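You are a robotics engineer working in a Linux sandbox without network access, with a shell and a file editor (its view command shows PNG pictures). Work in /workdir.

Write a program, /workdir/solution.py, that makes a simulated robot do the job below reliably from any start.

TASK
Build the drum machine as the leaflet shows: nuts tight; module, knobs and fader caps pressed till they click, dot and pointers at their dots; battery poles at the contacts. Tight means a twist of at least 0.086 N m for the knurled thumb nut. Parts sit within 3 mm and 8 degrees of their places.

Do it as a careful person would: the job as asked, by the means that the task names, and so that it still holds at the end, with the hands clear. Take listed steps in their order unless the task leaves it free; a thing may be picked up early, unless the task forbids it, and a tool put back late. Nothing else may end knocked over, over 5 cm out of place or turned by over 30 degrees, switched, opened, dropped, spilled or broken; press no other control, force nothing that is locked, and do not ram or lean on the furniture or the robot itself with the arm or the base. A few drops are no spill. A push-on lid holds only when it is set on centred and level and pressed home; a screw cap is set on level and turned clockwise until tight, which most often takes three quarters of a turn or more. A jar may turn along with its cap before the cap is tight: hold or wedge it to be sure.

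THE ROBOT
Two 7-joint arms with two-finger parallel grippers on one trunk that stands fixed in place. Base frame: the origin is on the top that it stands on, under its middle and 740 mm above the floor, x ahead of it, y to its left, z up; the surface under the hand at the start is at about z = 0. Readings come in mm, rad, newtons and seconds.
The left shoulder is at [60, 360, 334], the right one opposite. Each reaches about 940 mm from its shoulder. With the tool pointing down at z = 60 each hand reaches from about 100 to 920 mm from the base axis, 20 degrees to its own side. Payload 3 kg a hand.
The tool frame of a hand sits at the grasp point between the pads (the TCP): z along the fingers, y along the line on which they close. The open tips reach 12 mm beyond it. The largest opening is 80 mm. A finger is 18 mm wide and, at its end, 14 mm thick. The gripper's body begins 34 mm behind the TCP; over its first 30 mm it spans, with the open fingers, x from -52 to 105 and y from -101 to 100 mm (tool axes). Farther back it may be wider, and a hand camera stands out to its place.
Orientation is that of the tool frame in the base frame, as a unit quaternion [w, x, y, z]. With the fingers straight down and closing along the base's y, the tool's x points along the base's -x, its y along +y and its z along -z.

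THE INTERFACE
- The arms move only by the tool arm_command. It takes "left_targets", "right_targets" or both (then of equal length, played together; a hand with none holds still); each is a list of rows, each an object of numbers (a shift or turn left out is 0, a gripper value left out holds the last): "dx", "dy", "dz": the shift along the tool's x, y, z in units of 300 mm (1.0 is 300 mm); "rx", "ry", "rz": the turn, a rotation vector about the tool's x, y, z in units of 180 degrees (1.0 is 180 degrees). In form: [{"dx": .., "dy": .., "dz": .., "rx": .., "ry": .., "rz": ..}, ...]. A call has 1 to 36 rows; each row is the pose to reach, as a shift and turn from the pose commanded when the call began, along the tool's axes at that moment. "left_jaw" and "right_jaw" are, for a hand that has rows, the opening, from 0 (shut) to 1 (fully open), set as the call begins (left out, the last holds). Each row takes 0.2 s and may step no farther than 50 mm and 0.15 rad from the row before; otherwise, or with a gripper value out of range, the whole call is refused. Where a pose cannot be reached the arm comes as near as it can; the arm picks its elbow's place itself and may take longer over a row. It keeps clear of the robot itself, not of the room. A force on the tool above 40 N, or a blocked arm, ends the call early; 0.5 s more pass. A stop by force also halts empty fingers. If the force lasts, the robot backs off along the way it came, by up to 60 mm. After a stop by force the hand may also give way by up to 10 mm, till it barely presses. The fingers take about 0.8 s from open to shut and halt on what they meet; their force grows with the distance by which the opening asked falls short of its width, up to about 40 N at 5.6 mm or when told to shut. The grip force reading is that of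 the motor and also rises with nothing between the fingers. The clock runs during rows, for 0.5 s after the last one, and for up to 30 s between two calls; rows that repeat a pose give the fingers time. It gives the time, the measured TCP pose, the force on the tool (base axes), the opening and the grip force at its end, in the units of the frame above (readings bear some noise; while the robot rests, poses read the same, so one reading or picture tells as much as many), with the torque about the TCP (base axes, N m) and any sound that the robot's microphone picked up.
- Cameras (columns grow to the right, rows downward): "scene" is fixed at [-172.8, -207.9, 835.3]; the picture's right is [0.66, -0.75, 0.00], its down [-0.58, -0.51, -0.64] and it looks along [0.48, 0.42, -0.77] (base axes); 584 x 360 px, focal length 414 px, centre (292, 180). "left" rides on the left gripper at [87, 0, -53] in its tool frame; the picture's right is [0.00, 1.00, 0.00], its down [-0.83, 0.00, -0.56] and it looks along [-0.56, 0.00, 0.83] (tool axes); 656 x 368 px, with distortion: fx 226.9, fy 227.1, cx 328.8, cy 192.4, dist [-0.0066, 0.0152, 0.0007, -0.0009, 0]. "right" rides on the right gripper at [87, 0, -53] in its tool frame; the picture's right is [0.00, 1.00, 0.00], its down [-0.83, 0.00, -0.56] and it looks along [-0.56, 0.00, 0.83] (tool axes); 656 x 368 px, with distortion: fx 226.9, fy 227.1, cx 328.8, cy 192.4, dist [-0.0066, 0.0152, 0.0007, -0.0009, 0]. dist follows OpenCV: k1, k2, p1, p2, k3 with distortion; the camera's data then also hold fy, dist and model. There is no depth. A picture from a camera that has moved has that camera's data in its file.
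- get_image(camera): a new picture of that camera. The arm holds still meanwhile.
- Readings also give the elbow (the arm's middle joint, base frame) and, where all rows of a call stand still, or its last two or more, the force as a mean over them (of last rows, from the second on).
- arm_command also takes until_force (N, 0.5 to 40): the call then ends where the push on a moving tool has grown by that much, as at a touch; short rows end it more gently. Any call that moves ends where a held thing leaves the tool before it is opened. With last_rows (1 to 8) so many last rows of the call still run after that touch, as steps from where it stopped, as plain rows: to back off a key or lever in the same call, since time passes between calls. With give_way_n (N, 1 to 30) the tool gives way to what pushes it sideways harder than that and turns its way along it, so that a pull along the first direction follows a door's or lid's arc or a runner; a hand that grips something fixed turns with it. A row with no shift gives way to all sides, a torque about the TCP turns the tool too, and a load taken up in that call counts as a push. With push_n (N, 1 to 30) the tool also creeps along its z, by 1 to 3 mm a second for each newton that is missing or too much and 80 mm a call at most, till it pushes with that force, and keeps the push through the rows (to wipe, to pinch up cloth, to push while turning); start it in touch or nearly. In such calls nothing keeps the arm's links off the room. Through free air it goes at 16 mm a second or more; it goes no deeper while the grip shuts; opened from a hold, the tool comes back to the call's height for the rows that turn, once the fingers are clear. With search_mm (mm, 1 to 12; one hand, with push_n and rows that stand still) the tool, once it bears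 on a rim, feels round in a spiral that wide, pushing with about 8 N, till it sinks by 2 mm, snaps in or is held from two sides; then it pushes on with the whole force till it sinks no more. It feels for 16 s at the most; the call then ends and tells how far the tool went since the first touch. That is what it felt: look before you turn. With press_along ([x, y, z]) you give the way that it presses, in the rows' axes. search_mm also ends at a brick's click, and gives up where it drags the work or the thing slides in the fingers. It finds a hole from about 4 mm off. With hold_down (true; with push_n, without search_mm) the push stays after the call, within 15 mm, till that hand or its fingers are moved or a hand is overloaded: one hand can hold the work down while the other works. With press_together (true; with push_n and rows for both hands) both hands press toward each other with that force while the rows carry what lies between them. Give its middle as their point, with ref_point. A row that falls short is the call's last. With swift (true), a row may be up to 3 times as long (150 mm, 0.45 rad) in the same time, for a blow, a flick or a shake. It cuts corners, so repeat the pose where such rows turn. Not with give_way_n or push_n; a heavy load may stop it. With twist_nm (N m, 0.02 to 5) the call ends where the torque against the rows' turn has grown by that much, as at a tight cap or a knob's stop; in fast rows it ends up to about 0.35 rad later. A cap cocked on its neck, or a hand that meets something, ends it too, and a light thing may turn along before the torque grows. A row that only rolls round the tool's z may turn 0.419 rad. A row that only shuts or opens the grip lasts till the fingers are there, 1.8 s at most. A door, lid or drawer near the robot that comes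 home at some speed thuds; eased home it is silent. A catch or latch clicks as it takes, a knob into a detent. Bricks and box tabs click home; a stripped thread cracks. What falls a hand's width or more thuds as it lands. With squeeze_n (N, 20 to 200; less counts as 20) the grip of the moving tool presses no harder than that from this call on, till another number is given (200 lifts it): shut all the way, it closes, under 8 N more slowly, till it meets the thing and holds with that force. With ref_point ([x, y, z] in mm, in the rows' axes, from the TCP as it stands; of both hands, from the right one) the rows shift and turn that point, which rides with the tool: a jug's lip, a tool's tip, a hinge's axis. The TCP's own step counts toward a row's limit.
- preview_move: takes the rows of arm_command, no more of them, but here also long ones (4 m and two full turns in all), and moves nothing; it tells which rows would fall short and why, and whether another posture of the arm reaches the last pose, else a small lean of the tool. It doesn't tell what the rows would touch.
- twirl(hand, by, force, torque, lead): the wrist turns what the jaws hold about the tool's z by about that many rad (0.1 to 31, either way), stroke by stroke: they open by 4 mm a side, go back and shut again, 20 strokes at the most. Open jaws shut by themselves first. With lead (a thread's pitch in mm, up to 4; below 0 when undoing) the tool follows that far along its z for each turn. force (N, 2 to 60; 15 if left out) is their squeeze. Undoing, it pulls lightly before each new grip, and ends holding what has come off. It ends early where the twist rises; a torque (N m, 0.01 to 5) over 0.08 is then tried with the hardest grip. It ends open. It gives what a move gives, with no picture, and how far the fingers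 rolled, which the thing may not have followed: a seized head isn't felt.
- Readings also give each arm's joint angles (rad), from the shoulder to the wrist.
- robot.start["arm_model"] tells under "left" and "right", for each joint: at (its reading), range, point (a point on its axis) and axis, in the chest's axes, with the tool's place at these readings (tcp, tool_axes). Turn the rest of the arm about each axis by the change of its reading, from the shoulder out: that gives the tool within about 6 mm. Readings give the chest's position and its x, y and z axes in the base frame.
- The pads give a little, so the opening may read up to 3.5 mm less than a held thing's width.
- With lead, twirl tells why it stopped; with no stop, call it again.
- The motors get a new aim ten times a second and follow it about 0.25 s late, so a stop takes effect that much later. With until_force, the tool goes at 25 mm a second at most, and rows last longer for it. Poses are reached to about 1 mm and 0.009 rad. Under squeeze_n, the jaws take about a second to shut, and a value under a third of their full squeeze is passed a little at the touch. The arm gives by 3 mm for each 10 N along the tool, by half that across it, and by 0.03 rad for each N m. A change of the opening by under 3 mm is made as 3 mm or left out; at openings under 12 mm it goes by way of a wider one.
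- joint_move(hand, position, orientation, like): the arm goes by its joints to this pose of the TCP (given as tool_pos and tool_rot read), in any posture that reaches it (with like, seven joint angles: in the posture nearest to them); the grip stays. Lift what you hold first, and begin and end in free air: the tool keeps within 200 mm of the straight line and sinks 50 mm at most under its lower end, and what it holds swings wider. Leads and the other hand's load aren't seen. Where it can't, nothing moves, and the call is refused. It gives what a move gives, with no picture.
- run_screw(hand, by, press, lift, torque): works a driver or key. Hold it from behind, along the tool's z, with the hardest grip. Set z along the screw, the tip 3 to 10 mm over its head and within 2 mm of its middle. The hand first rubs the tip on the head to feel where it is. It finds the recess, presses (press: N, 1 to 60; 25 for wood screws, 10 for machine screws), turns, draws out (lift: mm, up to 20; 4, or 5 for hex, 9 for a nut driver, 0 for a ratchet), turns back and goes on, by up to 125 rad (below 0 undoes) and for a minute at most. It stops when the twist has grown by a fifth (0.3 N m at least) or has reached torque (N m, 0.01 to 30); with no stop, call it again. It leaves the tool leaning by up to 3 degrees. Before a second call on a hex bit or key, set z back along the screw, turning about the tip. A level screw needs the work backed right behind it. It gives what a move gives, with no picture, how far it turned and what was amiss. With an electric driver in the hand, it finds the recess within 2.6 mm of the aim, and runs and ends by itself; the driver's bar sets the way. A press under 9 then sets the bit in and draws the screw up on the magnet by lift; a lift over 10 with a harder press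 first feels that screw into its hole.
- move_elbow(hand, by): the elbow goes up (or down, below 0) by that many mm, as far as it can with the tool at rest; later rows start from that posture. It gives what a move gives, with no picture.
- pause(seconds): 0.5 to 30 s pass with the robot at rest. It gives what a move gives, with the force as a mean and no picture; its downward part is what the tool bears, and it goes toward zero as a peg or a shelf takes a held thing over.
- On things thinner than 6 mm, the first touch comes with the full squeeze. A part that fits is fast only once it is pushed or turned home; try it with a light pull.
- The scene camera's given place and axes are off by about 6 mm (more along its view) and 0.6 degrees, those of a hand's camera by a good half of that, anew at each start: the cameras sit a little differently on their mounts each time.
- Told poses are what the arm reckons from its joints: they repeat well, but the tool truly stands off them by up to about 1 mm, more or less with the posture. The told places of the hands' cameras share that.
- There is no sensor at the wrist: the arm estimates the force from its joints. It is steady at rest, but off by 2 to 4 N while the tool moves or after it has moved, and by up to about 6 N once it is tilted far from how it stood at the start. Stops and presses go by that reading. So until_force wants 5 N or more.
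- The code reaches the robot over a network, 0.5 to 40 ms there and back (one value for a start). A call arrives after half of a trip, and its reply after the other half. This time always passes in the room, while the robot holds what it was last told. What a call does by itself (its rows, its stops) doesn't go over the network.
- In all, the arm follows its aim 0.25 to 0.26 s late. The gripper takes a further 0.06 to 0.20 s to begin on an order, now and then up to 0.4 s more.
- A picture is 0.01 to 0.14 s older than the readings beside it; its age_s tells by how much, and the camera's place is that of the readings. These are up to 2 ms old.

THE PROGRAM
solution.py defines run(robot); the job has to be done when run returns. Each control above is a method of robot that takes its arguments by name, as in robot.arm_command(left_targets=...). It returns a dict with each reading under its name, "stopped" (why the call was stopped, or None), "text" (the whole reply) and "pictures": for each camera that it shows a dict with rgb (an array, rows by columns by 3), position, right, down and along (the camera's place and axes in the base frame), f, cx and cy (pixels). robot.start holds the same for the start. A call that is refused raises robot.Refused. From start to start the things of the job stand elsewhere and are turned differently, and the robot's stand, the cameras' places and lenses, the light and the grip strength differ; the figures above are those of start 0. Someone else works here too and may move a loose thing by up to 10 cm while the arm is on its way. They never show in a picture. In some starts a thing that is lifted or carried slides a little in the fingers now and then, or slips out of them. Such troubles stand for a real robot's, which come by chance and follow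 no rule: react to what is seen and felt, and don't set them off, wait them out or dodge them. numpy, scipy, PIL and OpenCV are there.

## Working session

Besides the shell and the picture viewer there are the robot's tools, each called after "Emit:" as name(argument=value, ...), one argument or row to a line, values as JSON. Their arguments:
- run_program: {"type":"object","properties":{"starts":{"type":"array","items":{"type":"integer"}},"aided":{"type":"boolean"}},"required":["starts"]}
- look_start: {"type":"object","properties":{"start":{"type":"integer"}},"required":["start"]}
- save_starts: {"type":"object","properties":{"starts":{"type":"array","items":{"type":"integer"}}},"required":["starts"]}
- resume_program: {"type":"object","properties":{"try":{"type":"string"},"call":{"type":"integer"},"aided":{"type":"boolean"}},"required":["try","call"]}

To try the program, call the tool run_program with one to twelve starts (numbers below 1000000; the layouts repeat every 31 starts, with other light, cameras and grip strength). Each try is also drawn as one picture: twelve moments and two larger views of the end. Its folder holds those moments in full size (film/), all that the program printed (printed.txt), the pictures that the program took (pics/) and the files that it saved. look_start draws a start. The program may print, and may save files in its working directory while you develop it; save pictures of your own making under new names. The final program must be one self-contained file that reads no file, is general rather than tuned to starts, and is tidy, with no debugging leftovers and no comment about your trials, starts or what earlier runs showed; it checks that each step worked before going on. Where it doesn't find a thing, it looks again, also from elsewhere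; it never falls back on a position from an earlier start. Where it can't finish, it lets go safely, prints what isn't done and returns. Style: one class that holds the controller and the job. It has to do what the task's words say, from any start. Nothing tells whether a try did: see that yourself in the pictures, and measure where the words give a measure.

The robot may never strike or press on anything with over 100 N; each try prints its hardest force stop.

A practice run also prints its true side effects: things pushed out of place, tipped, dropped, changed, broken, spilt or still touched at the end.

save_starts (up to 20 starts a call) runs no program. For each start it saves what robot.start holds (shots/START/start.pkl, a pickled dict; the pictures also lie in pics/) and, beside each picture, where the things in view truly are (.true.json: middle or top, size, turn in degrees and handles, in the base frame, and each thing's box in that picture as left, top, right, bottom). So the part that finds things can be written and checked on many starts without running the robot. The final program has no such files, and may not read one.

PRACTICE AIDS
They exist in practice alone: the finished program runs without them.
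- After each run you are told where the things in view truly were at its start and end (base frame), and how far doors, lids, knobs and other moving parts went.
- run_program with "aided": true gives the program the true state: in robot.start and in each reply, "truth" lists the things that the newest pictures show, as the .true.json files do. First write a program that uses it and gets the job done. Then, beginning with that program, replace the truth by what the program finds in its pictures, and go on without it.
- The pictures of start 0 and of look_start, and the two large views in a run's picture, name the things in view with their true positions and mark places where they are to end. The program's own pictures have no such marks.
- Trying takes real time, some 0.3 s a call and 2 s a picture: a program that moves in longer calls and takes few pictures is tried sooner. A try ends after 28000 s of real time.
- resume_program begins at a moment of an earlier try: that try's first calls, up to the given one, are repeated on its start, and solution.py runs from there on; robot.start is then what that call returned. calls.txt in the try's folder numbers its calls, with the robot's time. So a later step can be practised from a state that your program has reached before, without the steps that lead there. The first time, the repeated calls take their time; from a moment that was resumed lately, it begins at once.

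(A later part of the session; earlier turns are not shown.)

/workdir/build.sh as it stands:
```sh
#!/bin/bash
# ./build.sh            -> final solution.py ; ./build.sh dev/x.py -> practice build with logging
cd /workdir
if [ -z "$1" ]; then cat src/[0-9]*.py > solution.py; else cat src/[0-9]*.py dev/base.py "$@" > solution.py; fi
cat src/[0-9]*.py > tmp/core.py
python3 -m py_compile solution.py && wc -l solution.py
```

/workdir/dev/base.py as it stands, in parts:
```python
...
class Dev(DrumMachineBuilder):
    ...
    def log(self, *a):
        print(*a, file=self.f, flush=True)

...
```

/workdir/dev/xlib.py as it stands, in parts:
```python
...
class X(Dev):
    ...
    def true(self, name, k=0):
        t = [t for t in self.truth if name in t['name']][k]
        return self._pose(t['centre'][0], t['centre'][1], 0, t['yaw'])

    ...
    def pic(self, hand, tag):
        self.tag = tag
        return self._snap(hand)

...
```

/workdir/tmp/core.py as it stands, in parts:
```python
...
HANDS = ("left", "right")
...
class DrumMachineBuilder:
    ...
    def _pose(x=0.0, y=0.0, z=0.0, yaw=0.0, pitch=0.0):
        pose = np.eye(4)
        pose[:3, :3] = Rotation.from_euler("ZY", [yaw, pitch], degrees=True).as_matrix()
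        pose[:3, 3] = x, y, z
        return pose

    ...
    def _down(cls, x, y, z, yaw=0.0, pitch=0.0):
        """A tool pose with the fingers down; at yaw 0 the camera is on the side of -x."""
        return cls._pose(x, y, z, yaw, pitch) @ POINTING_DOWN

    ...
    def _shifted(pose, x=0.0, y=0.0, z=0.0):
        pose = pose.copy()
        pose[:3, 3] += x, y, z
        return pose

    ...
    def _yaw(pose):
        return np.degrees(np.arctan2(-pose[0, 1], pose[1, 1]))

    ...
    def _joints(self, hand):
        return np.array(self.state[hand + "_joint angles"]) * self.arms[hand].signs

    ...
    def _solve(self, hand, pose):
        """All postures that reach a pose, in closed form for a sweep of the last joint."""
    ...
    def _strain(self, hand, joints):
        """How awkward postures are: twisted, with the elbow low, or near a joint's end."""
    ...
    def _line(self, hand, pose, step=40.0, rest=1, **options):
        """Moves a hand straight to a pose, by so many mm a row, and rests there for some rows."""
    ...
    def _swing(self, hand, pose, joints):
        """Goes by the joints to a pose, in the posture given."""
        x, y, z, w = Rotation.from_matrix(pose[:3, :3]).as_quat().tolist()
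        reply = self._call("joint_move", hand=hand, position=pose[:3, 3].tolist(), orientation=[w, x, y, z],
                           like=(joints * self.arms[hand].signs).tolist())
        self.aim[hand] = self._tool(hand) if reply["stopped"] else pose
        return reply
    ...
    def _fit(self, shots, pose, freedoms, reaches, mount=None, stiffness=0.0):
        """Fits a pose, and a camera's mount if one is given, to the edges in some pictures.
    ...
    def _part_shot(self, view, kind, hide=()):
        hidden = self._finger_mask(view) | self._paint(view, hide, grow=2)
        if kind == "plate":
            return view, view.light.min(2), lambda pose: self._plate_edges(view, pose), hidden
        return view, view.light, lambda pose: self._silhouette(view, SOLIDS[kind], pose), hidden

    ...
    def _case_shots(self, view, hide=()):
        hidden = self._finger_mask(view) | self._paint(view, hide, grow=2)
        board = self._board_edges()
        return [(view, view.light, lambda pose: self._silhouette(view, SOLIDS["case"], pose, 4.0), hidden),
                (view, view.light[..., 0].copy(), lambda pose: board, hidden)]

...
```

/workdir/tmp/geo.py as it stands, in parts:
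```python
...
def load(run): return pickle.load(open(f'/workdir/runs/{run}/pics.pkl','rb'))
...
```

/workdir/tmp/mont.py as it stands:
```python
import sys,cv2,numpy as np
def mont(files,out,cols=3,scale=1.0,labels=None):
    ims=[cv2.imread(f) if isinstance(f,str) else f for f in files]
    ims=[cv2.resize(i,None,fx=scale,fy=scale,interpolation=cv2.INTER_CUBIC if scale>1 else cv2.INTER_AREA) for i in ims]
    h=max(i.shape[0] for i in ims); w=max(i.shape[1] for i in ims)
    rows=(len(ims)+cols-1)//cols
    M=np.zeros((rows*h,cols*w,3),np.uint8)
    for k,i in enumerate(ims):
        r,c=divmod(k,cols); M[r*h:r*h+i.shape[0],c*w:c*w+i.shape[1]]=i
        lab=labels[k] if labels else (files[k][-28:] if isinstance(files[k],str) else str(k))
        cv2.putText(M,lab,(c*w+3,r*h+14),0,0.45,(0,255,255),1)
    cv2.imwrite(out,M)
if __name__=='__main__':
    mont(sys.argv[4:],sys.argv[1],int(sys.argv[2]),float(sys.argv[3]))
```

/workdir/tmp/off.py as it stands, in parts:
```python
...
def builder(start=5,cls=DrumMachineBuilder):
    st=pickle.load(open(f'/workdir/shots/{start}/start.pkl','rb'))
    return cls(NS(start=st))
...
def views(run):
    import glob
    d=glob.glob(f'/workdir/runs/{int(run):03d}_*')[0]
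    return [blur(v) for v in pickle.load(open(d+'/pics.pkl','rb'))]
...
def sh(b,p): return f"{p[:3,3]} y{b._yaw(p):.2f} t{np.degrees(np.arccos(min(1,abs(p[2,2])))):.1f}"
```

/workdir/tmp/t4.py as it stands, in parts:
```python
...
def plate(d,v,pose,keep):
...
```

View /workdir/tmp/a.png

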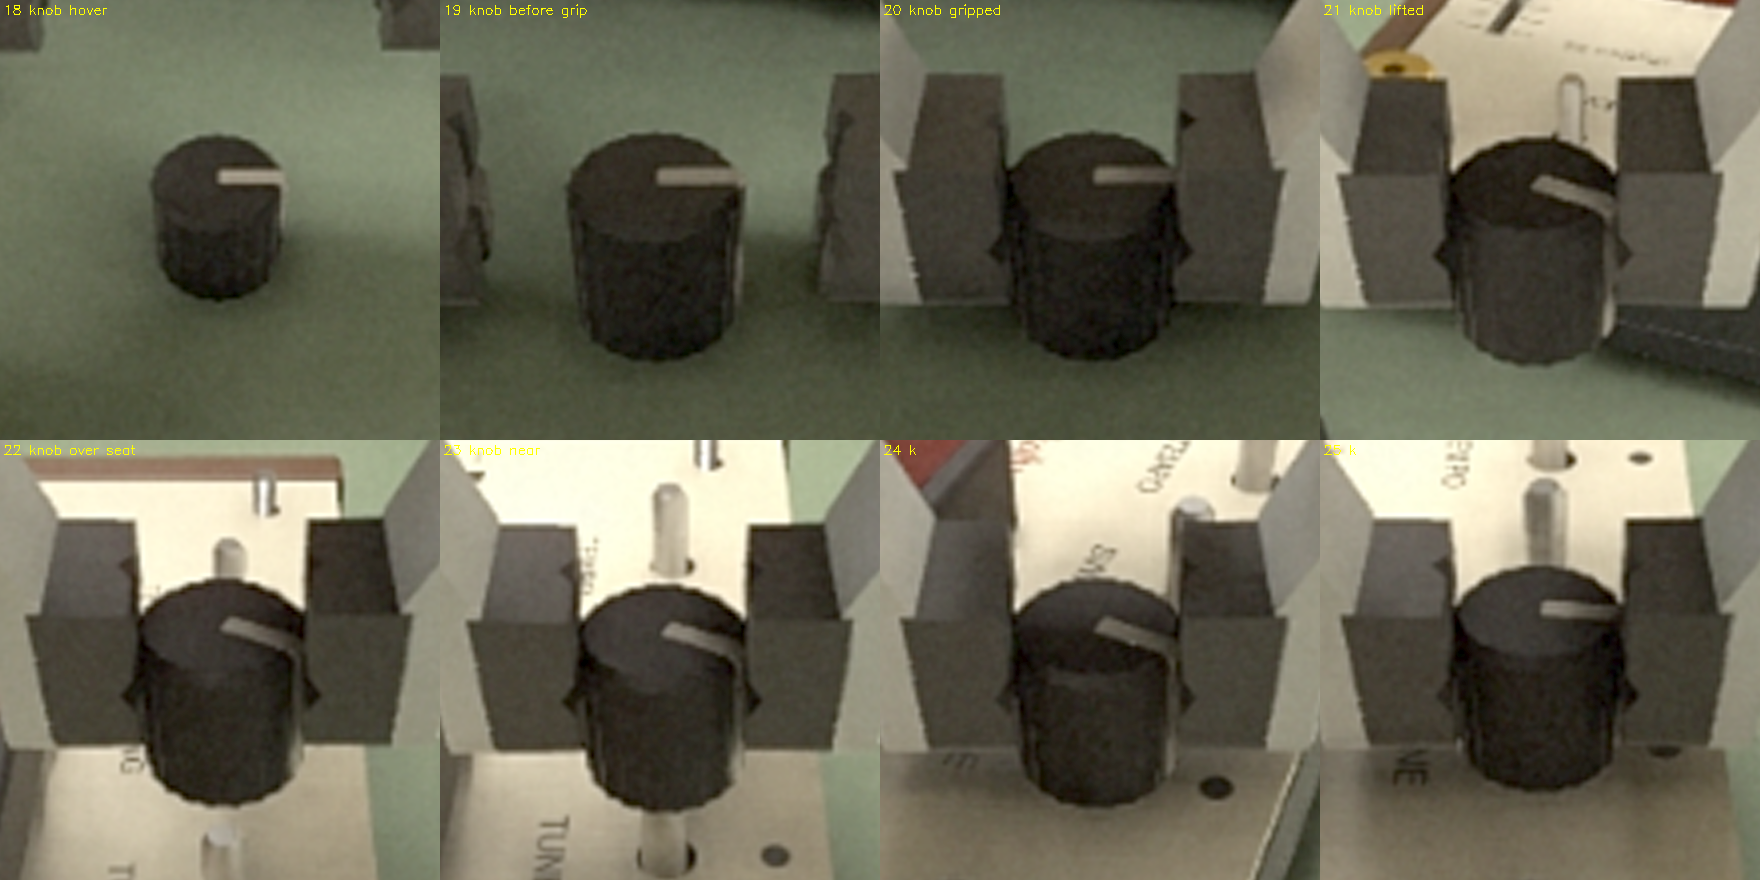

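```bash
cd /workdir
cat > tmp/t11.py <<'EOF'
from off import *
b=builder(); b.mount['right']=np.array([-2.06, 0.26, -2.13, 0.26, 0.27, -0.21])
PL=np.eye(6)[[0,1,5]]; Z=np.eye(6)[[0,1,2,5]]
for run in (21,24):
  for v in views(run):
    if v.tag in('knob over seat','knob near','cap over seat','nut over seat','knob left','cap left'):
        c=b._pose(310.8,29.8,0,-90.15); out=[]
        for free in (PL,Z,np.eye(6)):
            g=b._fit([b._part_shot(v,'plate')],c@b._pose(0,0,36),free,(5,3,2,2)); out.append(sh(b,g.pose)+f' {g.share:.2f}')
        g=b._fit(b._case_shots(v)[:1],c,Z,(5,3,2,2)); out.append(sh(b,g.pose)+f' {g.share:.2f}')
        print(run,v.tag,round(b._yaw(v.tool)),*out,sep=' | ')
EOF
python3 tmp/t11.py
python3 - <<'EOF'
import pickle,json,glob,numpy as np
for s in range(31):
    st=pickle.load(open(f'/workdir/shots/{s}/start.pkl','rb'))
    T={}
    for f in glob.glob(f'/workdir/shots/{s}/pics/*.true.json'):
        j=json.load(open(f)); j=j if isinstance(j,list) else j.get('things',j)
        for t in j: T[(t['name'],tuple(t['centre'][:2]))]=t
    c=[t for t in T.values() if 'case' in t['name']]; p=[t for t in T.values() if 'face plate' in t['name']]
    print(s,np.round(st['pictures']['scene']['position']),np.round(st['left_tool_pos']),np.round(st['right_tool_pos']),'case',c and (c[0]['centre'][:2],c[0]['yaw']),'plate',p and (p[0]['centre'][:2],p[0]['yaw']),len(T),np.round(st['chest position']))
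EOF
```

```text
21 | knob over seat | 90 | [310.94  29.22  36.  ] y-90.05 t0.0 0.89 | [310.88  29.28  35.89] y-90.03 t0.0 0.89 | [310.87  29.32  35.87] y-90.05 t0.1 0.89 | [310.04  30.5    2.71] y-89.89 t0.0 0.72
21 | knob near | 90 | [311.14  29.13  36.  ] y-90.08 t0.0 0.90 | [311.12  29.15  35.96] y-90.07 t0.0 0.90 | [311.12  29.18  35.97] y-90.11 t0.1 0.90 | [310.92  30.46  -0.13] y-89.92 t0.0 0.73
21 | knob left | 90 | [311.2   29.56  36.  ] y-90.09 t0.0 0.97 | [311.15  29.61  35.9 ] y-90.07 t0.0 0.97 | [311.14  29.63  35.89] y-90.08 t0.1 0.97 | [310.29  30.94   2.57] y-89.91 t0.0 0.65
21 | cap over seat | 90 | [310.53  29.24  36.  ] y-90.02 t0.0 0.88 | [310.5   29.38  35.9 ] y-90.01 t0.0 0.88 | [310.47  29.41  35.95] y-90.08 t0.1 0.88 | [310.23  29.87   2.78] y-89.92 t0.0 0.73
21 | cap left | 90 | [310.87  29.82  36.  ] y-89.97 t0.0 0.90 | [310.96  29.45  36.34] y-89.99 t0.0 0.90 | [310.93  29.46  36.37] y-90.08 t0.1 0.90 | [310.76  30.09   3.08] y-89.91 t0.0 0.64
24 | nut over seat | -180 | [309.81  29.61  36.  ] y-90.10 t0.0 0.82 | [309.79  29.63  35.95] y-90.10 t0.0 0.82 | [309.79  29.63  35.93] y-90.10 t0.0 0.82 | [272.46  23.18 -30.45] y-89.87 t0.0 0.71
24 | knob over seat | 90 | [310.82  28.47  36.  ] y-90.09 t0.0 0.92 | [310.76  28.53  35.88] y-90.06 t0.0 0.91 | [310.75  28.57  35.87] y-90.08 t0.1 0.91 | [310.39  30.    -0.35] y-89.77 t0.0 0.75
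24 | knob near | 90 | [310.9   28.23  36.  ] y-90.17 t0.0 0.87 | [310.73  28.52  35.57] y-90.08 t0.0 0.91 | [310.73  28.54  35.57] y-90.10 t0.1 0.91 | [310.59  29.94  -0.63] y-89.92 t0.0 0.73
24 | cap over seat | 90 | [310.35  28.74  36.  ] y-90.13 t0.0 0.84 | [310.32  28.85  35.91] y-90.12 t0.0 0.84 | [310.3   28.85  35.94] y-90.17 t0.1 0.84 | [310.06  29.35   2.81] y-90.00 t0.0 0.69
0 [-173. -208.  835.] [392. 476. 306.] [521.  56. 262.] case ([320.0, 281.0], -90.0) plate ([210.0, 562.0], -28.0) 16 [ -0.   0. 334.]
1 [ -78.   40. 1160.] [610. 221. 254.] [ 620. -252.  271.] case ([320.0, 85.0], -90.0) plate ([278.0, 417.0], 122.0) 16 [  0.  -0. 334.]
2 [ -38. -240.  947.] [360. 510. 353.] [546.   8. 312.] case ([320.0, 285.0], -90.0) plate ([171.0, 625.0], 91.0) 16 [ -0.   0. 334.]
3 [   0.  130. 1062.] [585. 316. 314.] [ 580. -188.  331.] case ([317.0, 93.0], -90.0) plate ([352.0, 349.0], -88.0) 16 [  0.   0. 334.]
4 [-156.  150. 1098.] [534. 165. 268.] [ 475. -272.  336.] case ([270.0, 88.0], -172.0) plate ([284.0, 375.0], -139.0) 16 [ -0.  -0. 334.]
5 [ -97.   19. 1117.] [581. 203. 290.] [ 512. -217.  316.] case ([310.0, 31.0], -90.0) plate ([275.0, 324.0], -35.0) 16 [ -0.   0. 334.]
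6 [ -85.  160. 1048.] [462. 288. 354.] [ 668. -173.  290.] case ([231.0, 91.0], 4.0) plate ([361.0, 446.0], 148.0) 16 [ -0.  -0. 334.]
7 [  92.  144. 1050.] [481. 394. 288.] [553. -86. 292.] case ([319.0, 167.0], -91.0) plate ([342.0, 416.0], -89.0) 16 [ -0.   0. 334.]
8 [-162.  363.  906.] [659.   7. 265.] [ 439. -383.  300.] case ([314.0, -88.0], -91.0) plate ([257.0, 243.0], -75.0) 16 [  0.   0. 334.]
9 [ -46.   62. 1090.] [522. 227. 263.] [ 576. -178.  273.] case ([209.0, 112.0], -148.0) plate ([254.0, 414.0], -128.0) 16 [ -0.  -0. 334.]
10 [-200. -270.  793.] [366. 563. 324.] [557.  58. 329.] case ([320.0, 285.0], -90.0) plate ([240.0, 569.0], 141.0) 16 [ -0.  -0. 334.]
11 [ -14.   67. 1056.] [526. 203. 286.] [ 567. -264.  258.] case ([312.0, 97.0], -91.0) plate ([391.0, 353.0], 3.0) 16 [ -0.   0. 334.]
12 [-105. -273.  836.] [352. 406. 308.] [520.   8. 273.] case ([322.0, 281.0], -89.0) plate ([242.0, 544.0], -6.0) 16 [ -0.  -0. 334.]
13 [ -90.  -11. 1048.] [590. 296. 245.] [ 526. -220.  351.] case ([302.0, 85.0], -93.0) plate ([273.0, 419.0], -138.0) 16 [  0.  -0. 334.]
14 [  31. -632.  714.] [542. 345. 266.] [ 518. -147.  344.] case ([316.0, 106.0], -90.0) plate ([360.0, 488.0], 67.0) 16 [ -0.   0. 334.]
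15 [-138. -318.  958.] [562. 298. 260.] [ 645. -252.  256.] case ([307.0, 95.0], -90.0) plate ([289.0, 390.0], 84.0) 16 [ -0.  -0. 334.]
16 [  45. -740.  670.] [558. 146. 293.] [ 530. -308.  256.] case ([314.0, -26.0], -82.0) plate ([295.0, 256.0], -146.0) 16 [ -0.  -0. 334.]
17 [ -14. -886.  649.] [513. -56. 346.] [ 442. -533.  330.] case ([320.0, -115.0], -90.0) plate ([172.0, 176.0], 106.0) 16 [ -0.   0. 334.]
18 [ -64.  -61. 1098.] [497. 348. 245.] [624. -96. 299.] case ([270.0, 85.0], -90.0) plate ([267.0, 401.0], 93.0) 16 [  0.   0. 334.]
19 [ -83.   66. 1111.] [446. 338. 314.] [ 568. -142.  345.] case ([320.0, 85.0], -90.0) plate ([260.0, 418.0], 177.0) 16 [ -0.   0. 334.]
20 [-95.   8. 888.] [553.  87. 306.] [ 609. -316.  256.] case ([276.0, 21.0], -177.0) plate ([322.0, 308.0], 6.0) 16 [ -0.  -0. 334.]
21 [  19.   -4. 1081.] [515. 116. 310.] [ 532. -413.  252.] case ([353.0, -9.0], -174.0) plate ([302.0, 301.0], -174.0) 16 [  0.   0. 334.]
22 [-100.   19.  885.] [500. 252. 252.] [ 634. -164.  331.] case ([271.0, 127.0], -157.0) plate ([345.0, 423.0], -37.0) 16 [  0.  -0. 334.]
23 [  34.  -30. 1086.] [506. 213. 325.] [ 597. -318.  257.] case ([294.0, 64.0], -89.0) plate ([275.0, 400.0], -66.0) 16 [  0.   0. 334.]
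24 [-251. -270. 1203.] [340. 524. 249.] [572.  34. 333.] case ([295.0, 321.0], -111.0) plate ([216.0, 617.0], -38.0) 16 [  0.   0. 334.]
25 [  45.   98. 1052.] [608. 295. 262.] [ 631. -158.  351.] case ([361.0, 83.0], -179.0) plate ([270.0, 337.0], -119.0) 16 [ -0.   0. 334.]
26 [  50.   85. 1069.] [559. 324. 268.] [628. -96. 279.] case ([308.0, 101.0], -85.0) plate ([267.0, 375.0], -156.0) 16 [ -0.  -0. 334.]
27 [  69. -719.  472.] [522. 302. 307.] [ 649. -133.  275.] case ([320.0, 85.0], -90.0) plate ([255.0, 403.0], -74.0) 16 [  0.  -0. 334.]
28 [  43.  222. 1128.] [540. 394. 277.] [ 497. -140.  259.] case ([264.0, 126.0], -6.0) plate ([316.0, 409.0], -58.0) 16 [ -0.   0. 334.]
29 [ -60.  109. 1096.] [411. 531. 267.] [556.  64. 281.] case ([333.0, 206.0], -87.0) plate ([283.0, 533.0], -2.0) 16 [ -0.  -0. 334.]
30 [ 119. -184. 1028.] [637. 216. 271.] [ 587. -238.  304.] case ([315.0, 52.0], -92.0) plate ([219.0, 345.0], -90.0) 16 [  0.  -0. 334.]
```

```bash
cd /workdir
cat > dev/e14.py <<'EOF'


class E(X):
    def look(self, h, x, y):
        best = None
        for yaw in range(-180, 180, 30):
            p = self._down(0, 0, 0, yaw, 30); p[:3, 3] = np.array([x, y, 440.]) - p[:3, :3] @ [87, 0, -53]
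            qs = self._solve(h, p)
            if len(qs):
                c = self._strain(h, qs) + 0.1 * np.abs(qs - self._joints(h)).sum(1)
                if best is None or c.min() < best[0]: best = c.min(), p, qs[c.argmin()]
        try:
            self._swing(h, best[1], best[2])
        except self.Trouble:
            return
        self.pic(h, 'survey')

    def main(self):
        self.log(time.time())
        for c in ('scene', 'left', 'right'): self.pic(c, 'start')
        for h in HANDS: self._line(h, self._shifted(self.aim[h], z=380 - self.aim[h][2, 3]))
        self.look('left', 330, 620)
        for x, y in ((280, -130), (600, -140), (600, -470), (330, -620)): self.look('right', x, y)
        self.pic('scene', 'survey')
        for x, y in ((600, 470), (600, 140), (280, 130)): self.look('left', x, y)
        self.log(time.time())


JOB = E
EOF
./build.sh dev/xlib.py dev/e14.py; python3 - <<'EOF'
import sys; sys.path.insert(0,'/workdir/tmp')
from off import *
b=builder()
p=b._down(0,0,0,0,30); print(p[:3,:3]@[-.56,0,.83], p[:3,:3]@[87,0,-53])
EOF
```

```text
660 solution.py
[ 0.07  0.   -1.  ] [-48.84   0.    89.4 ]
```

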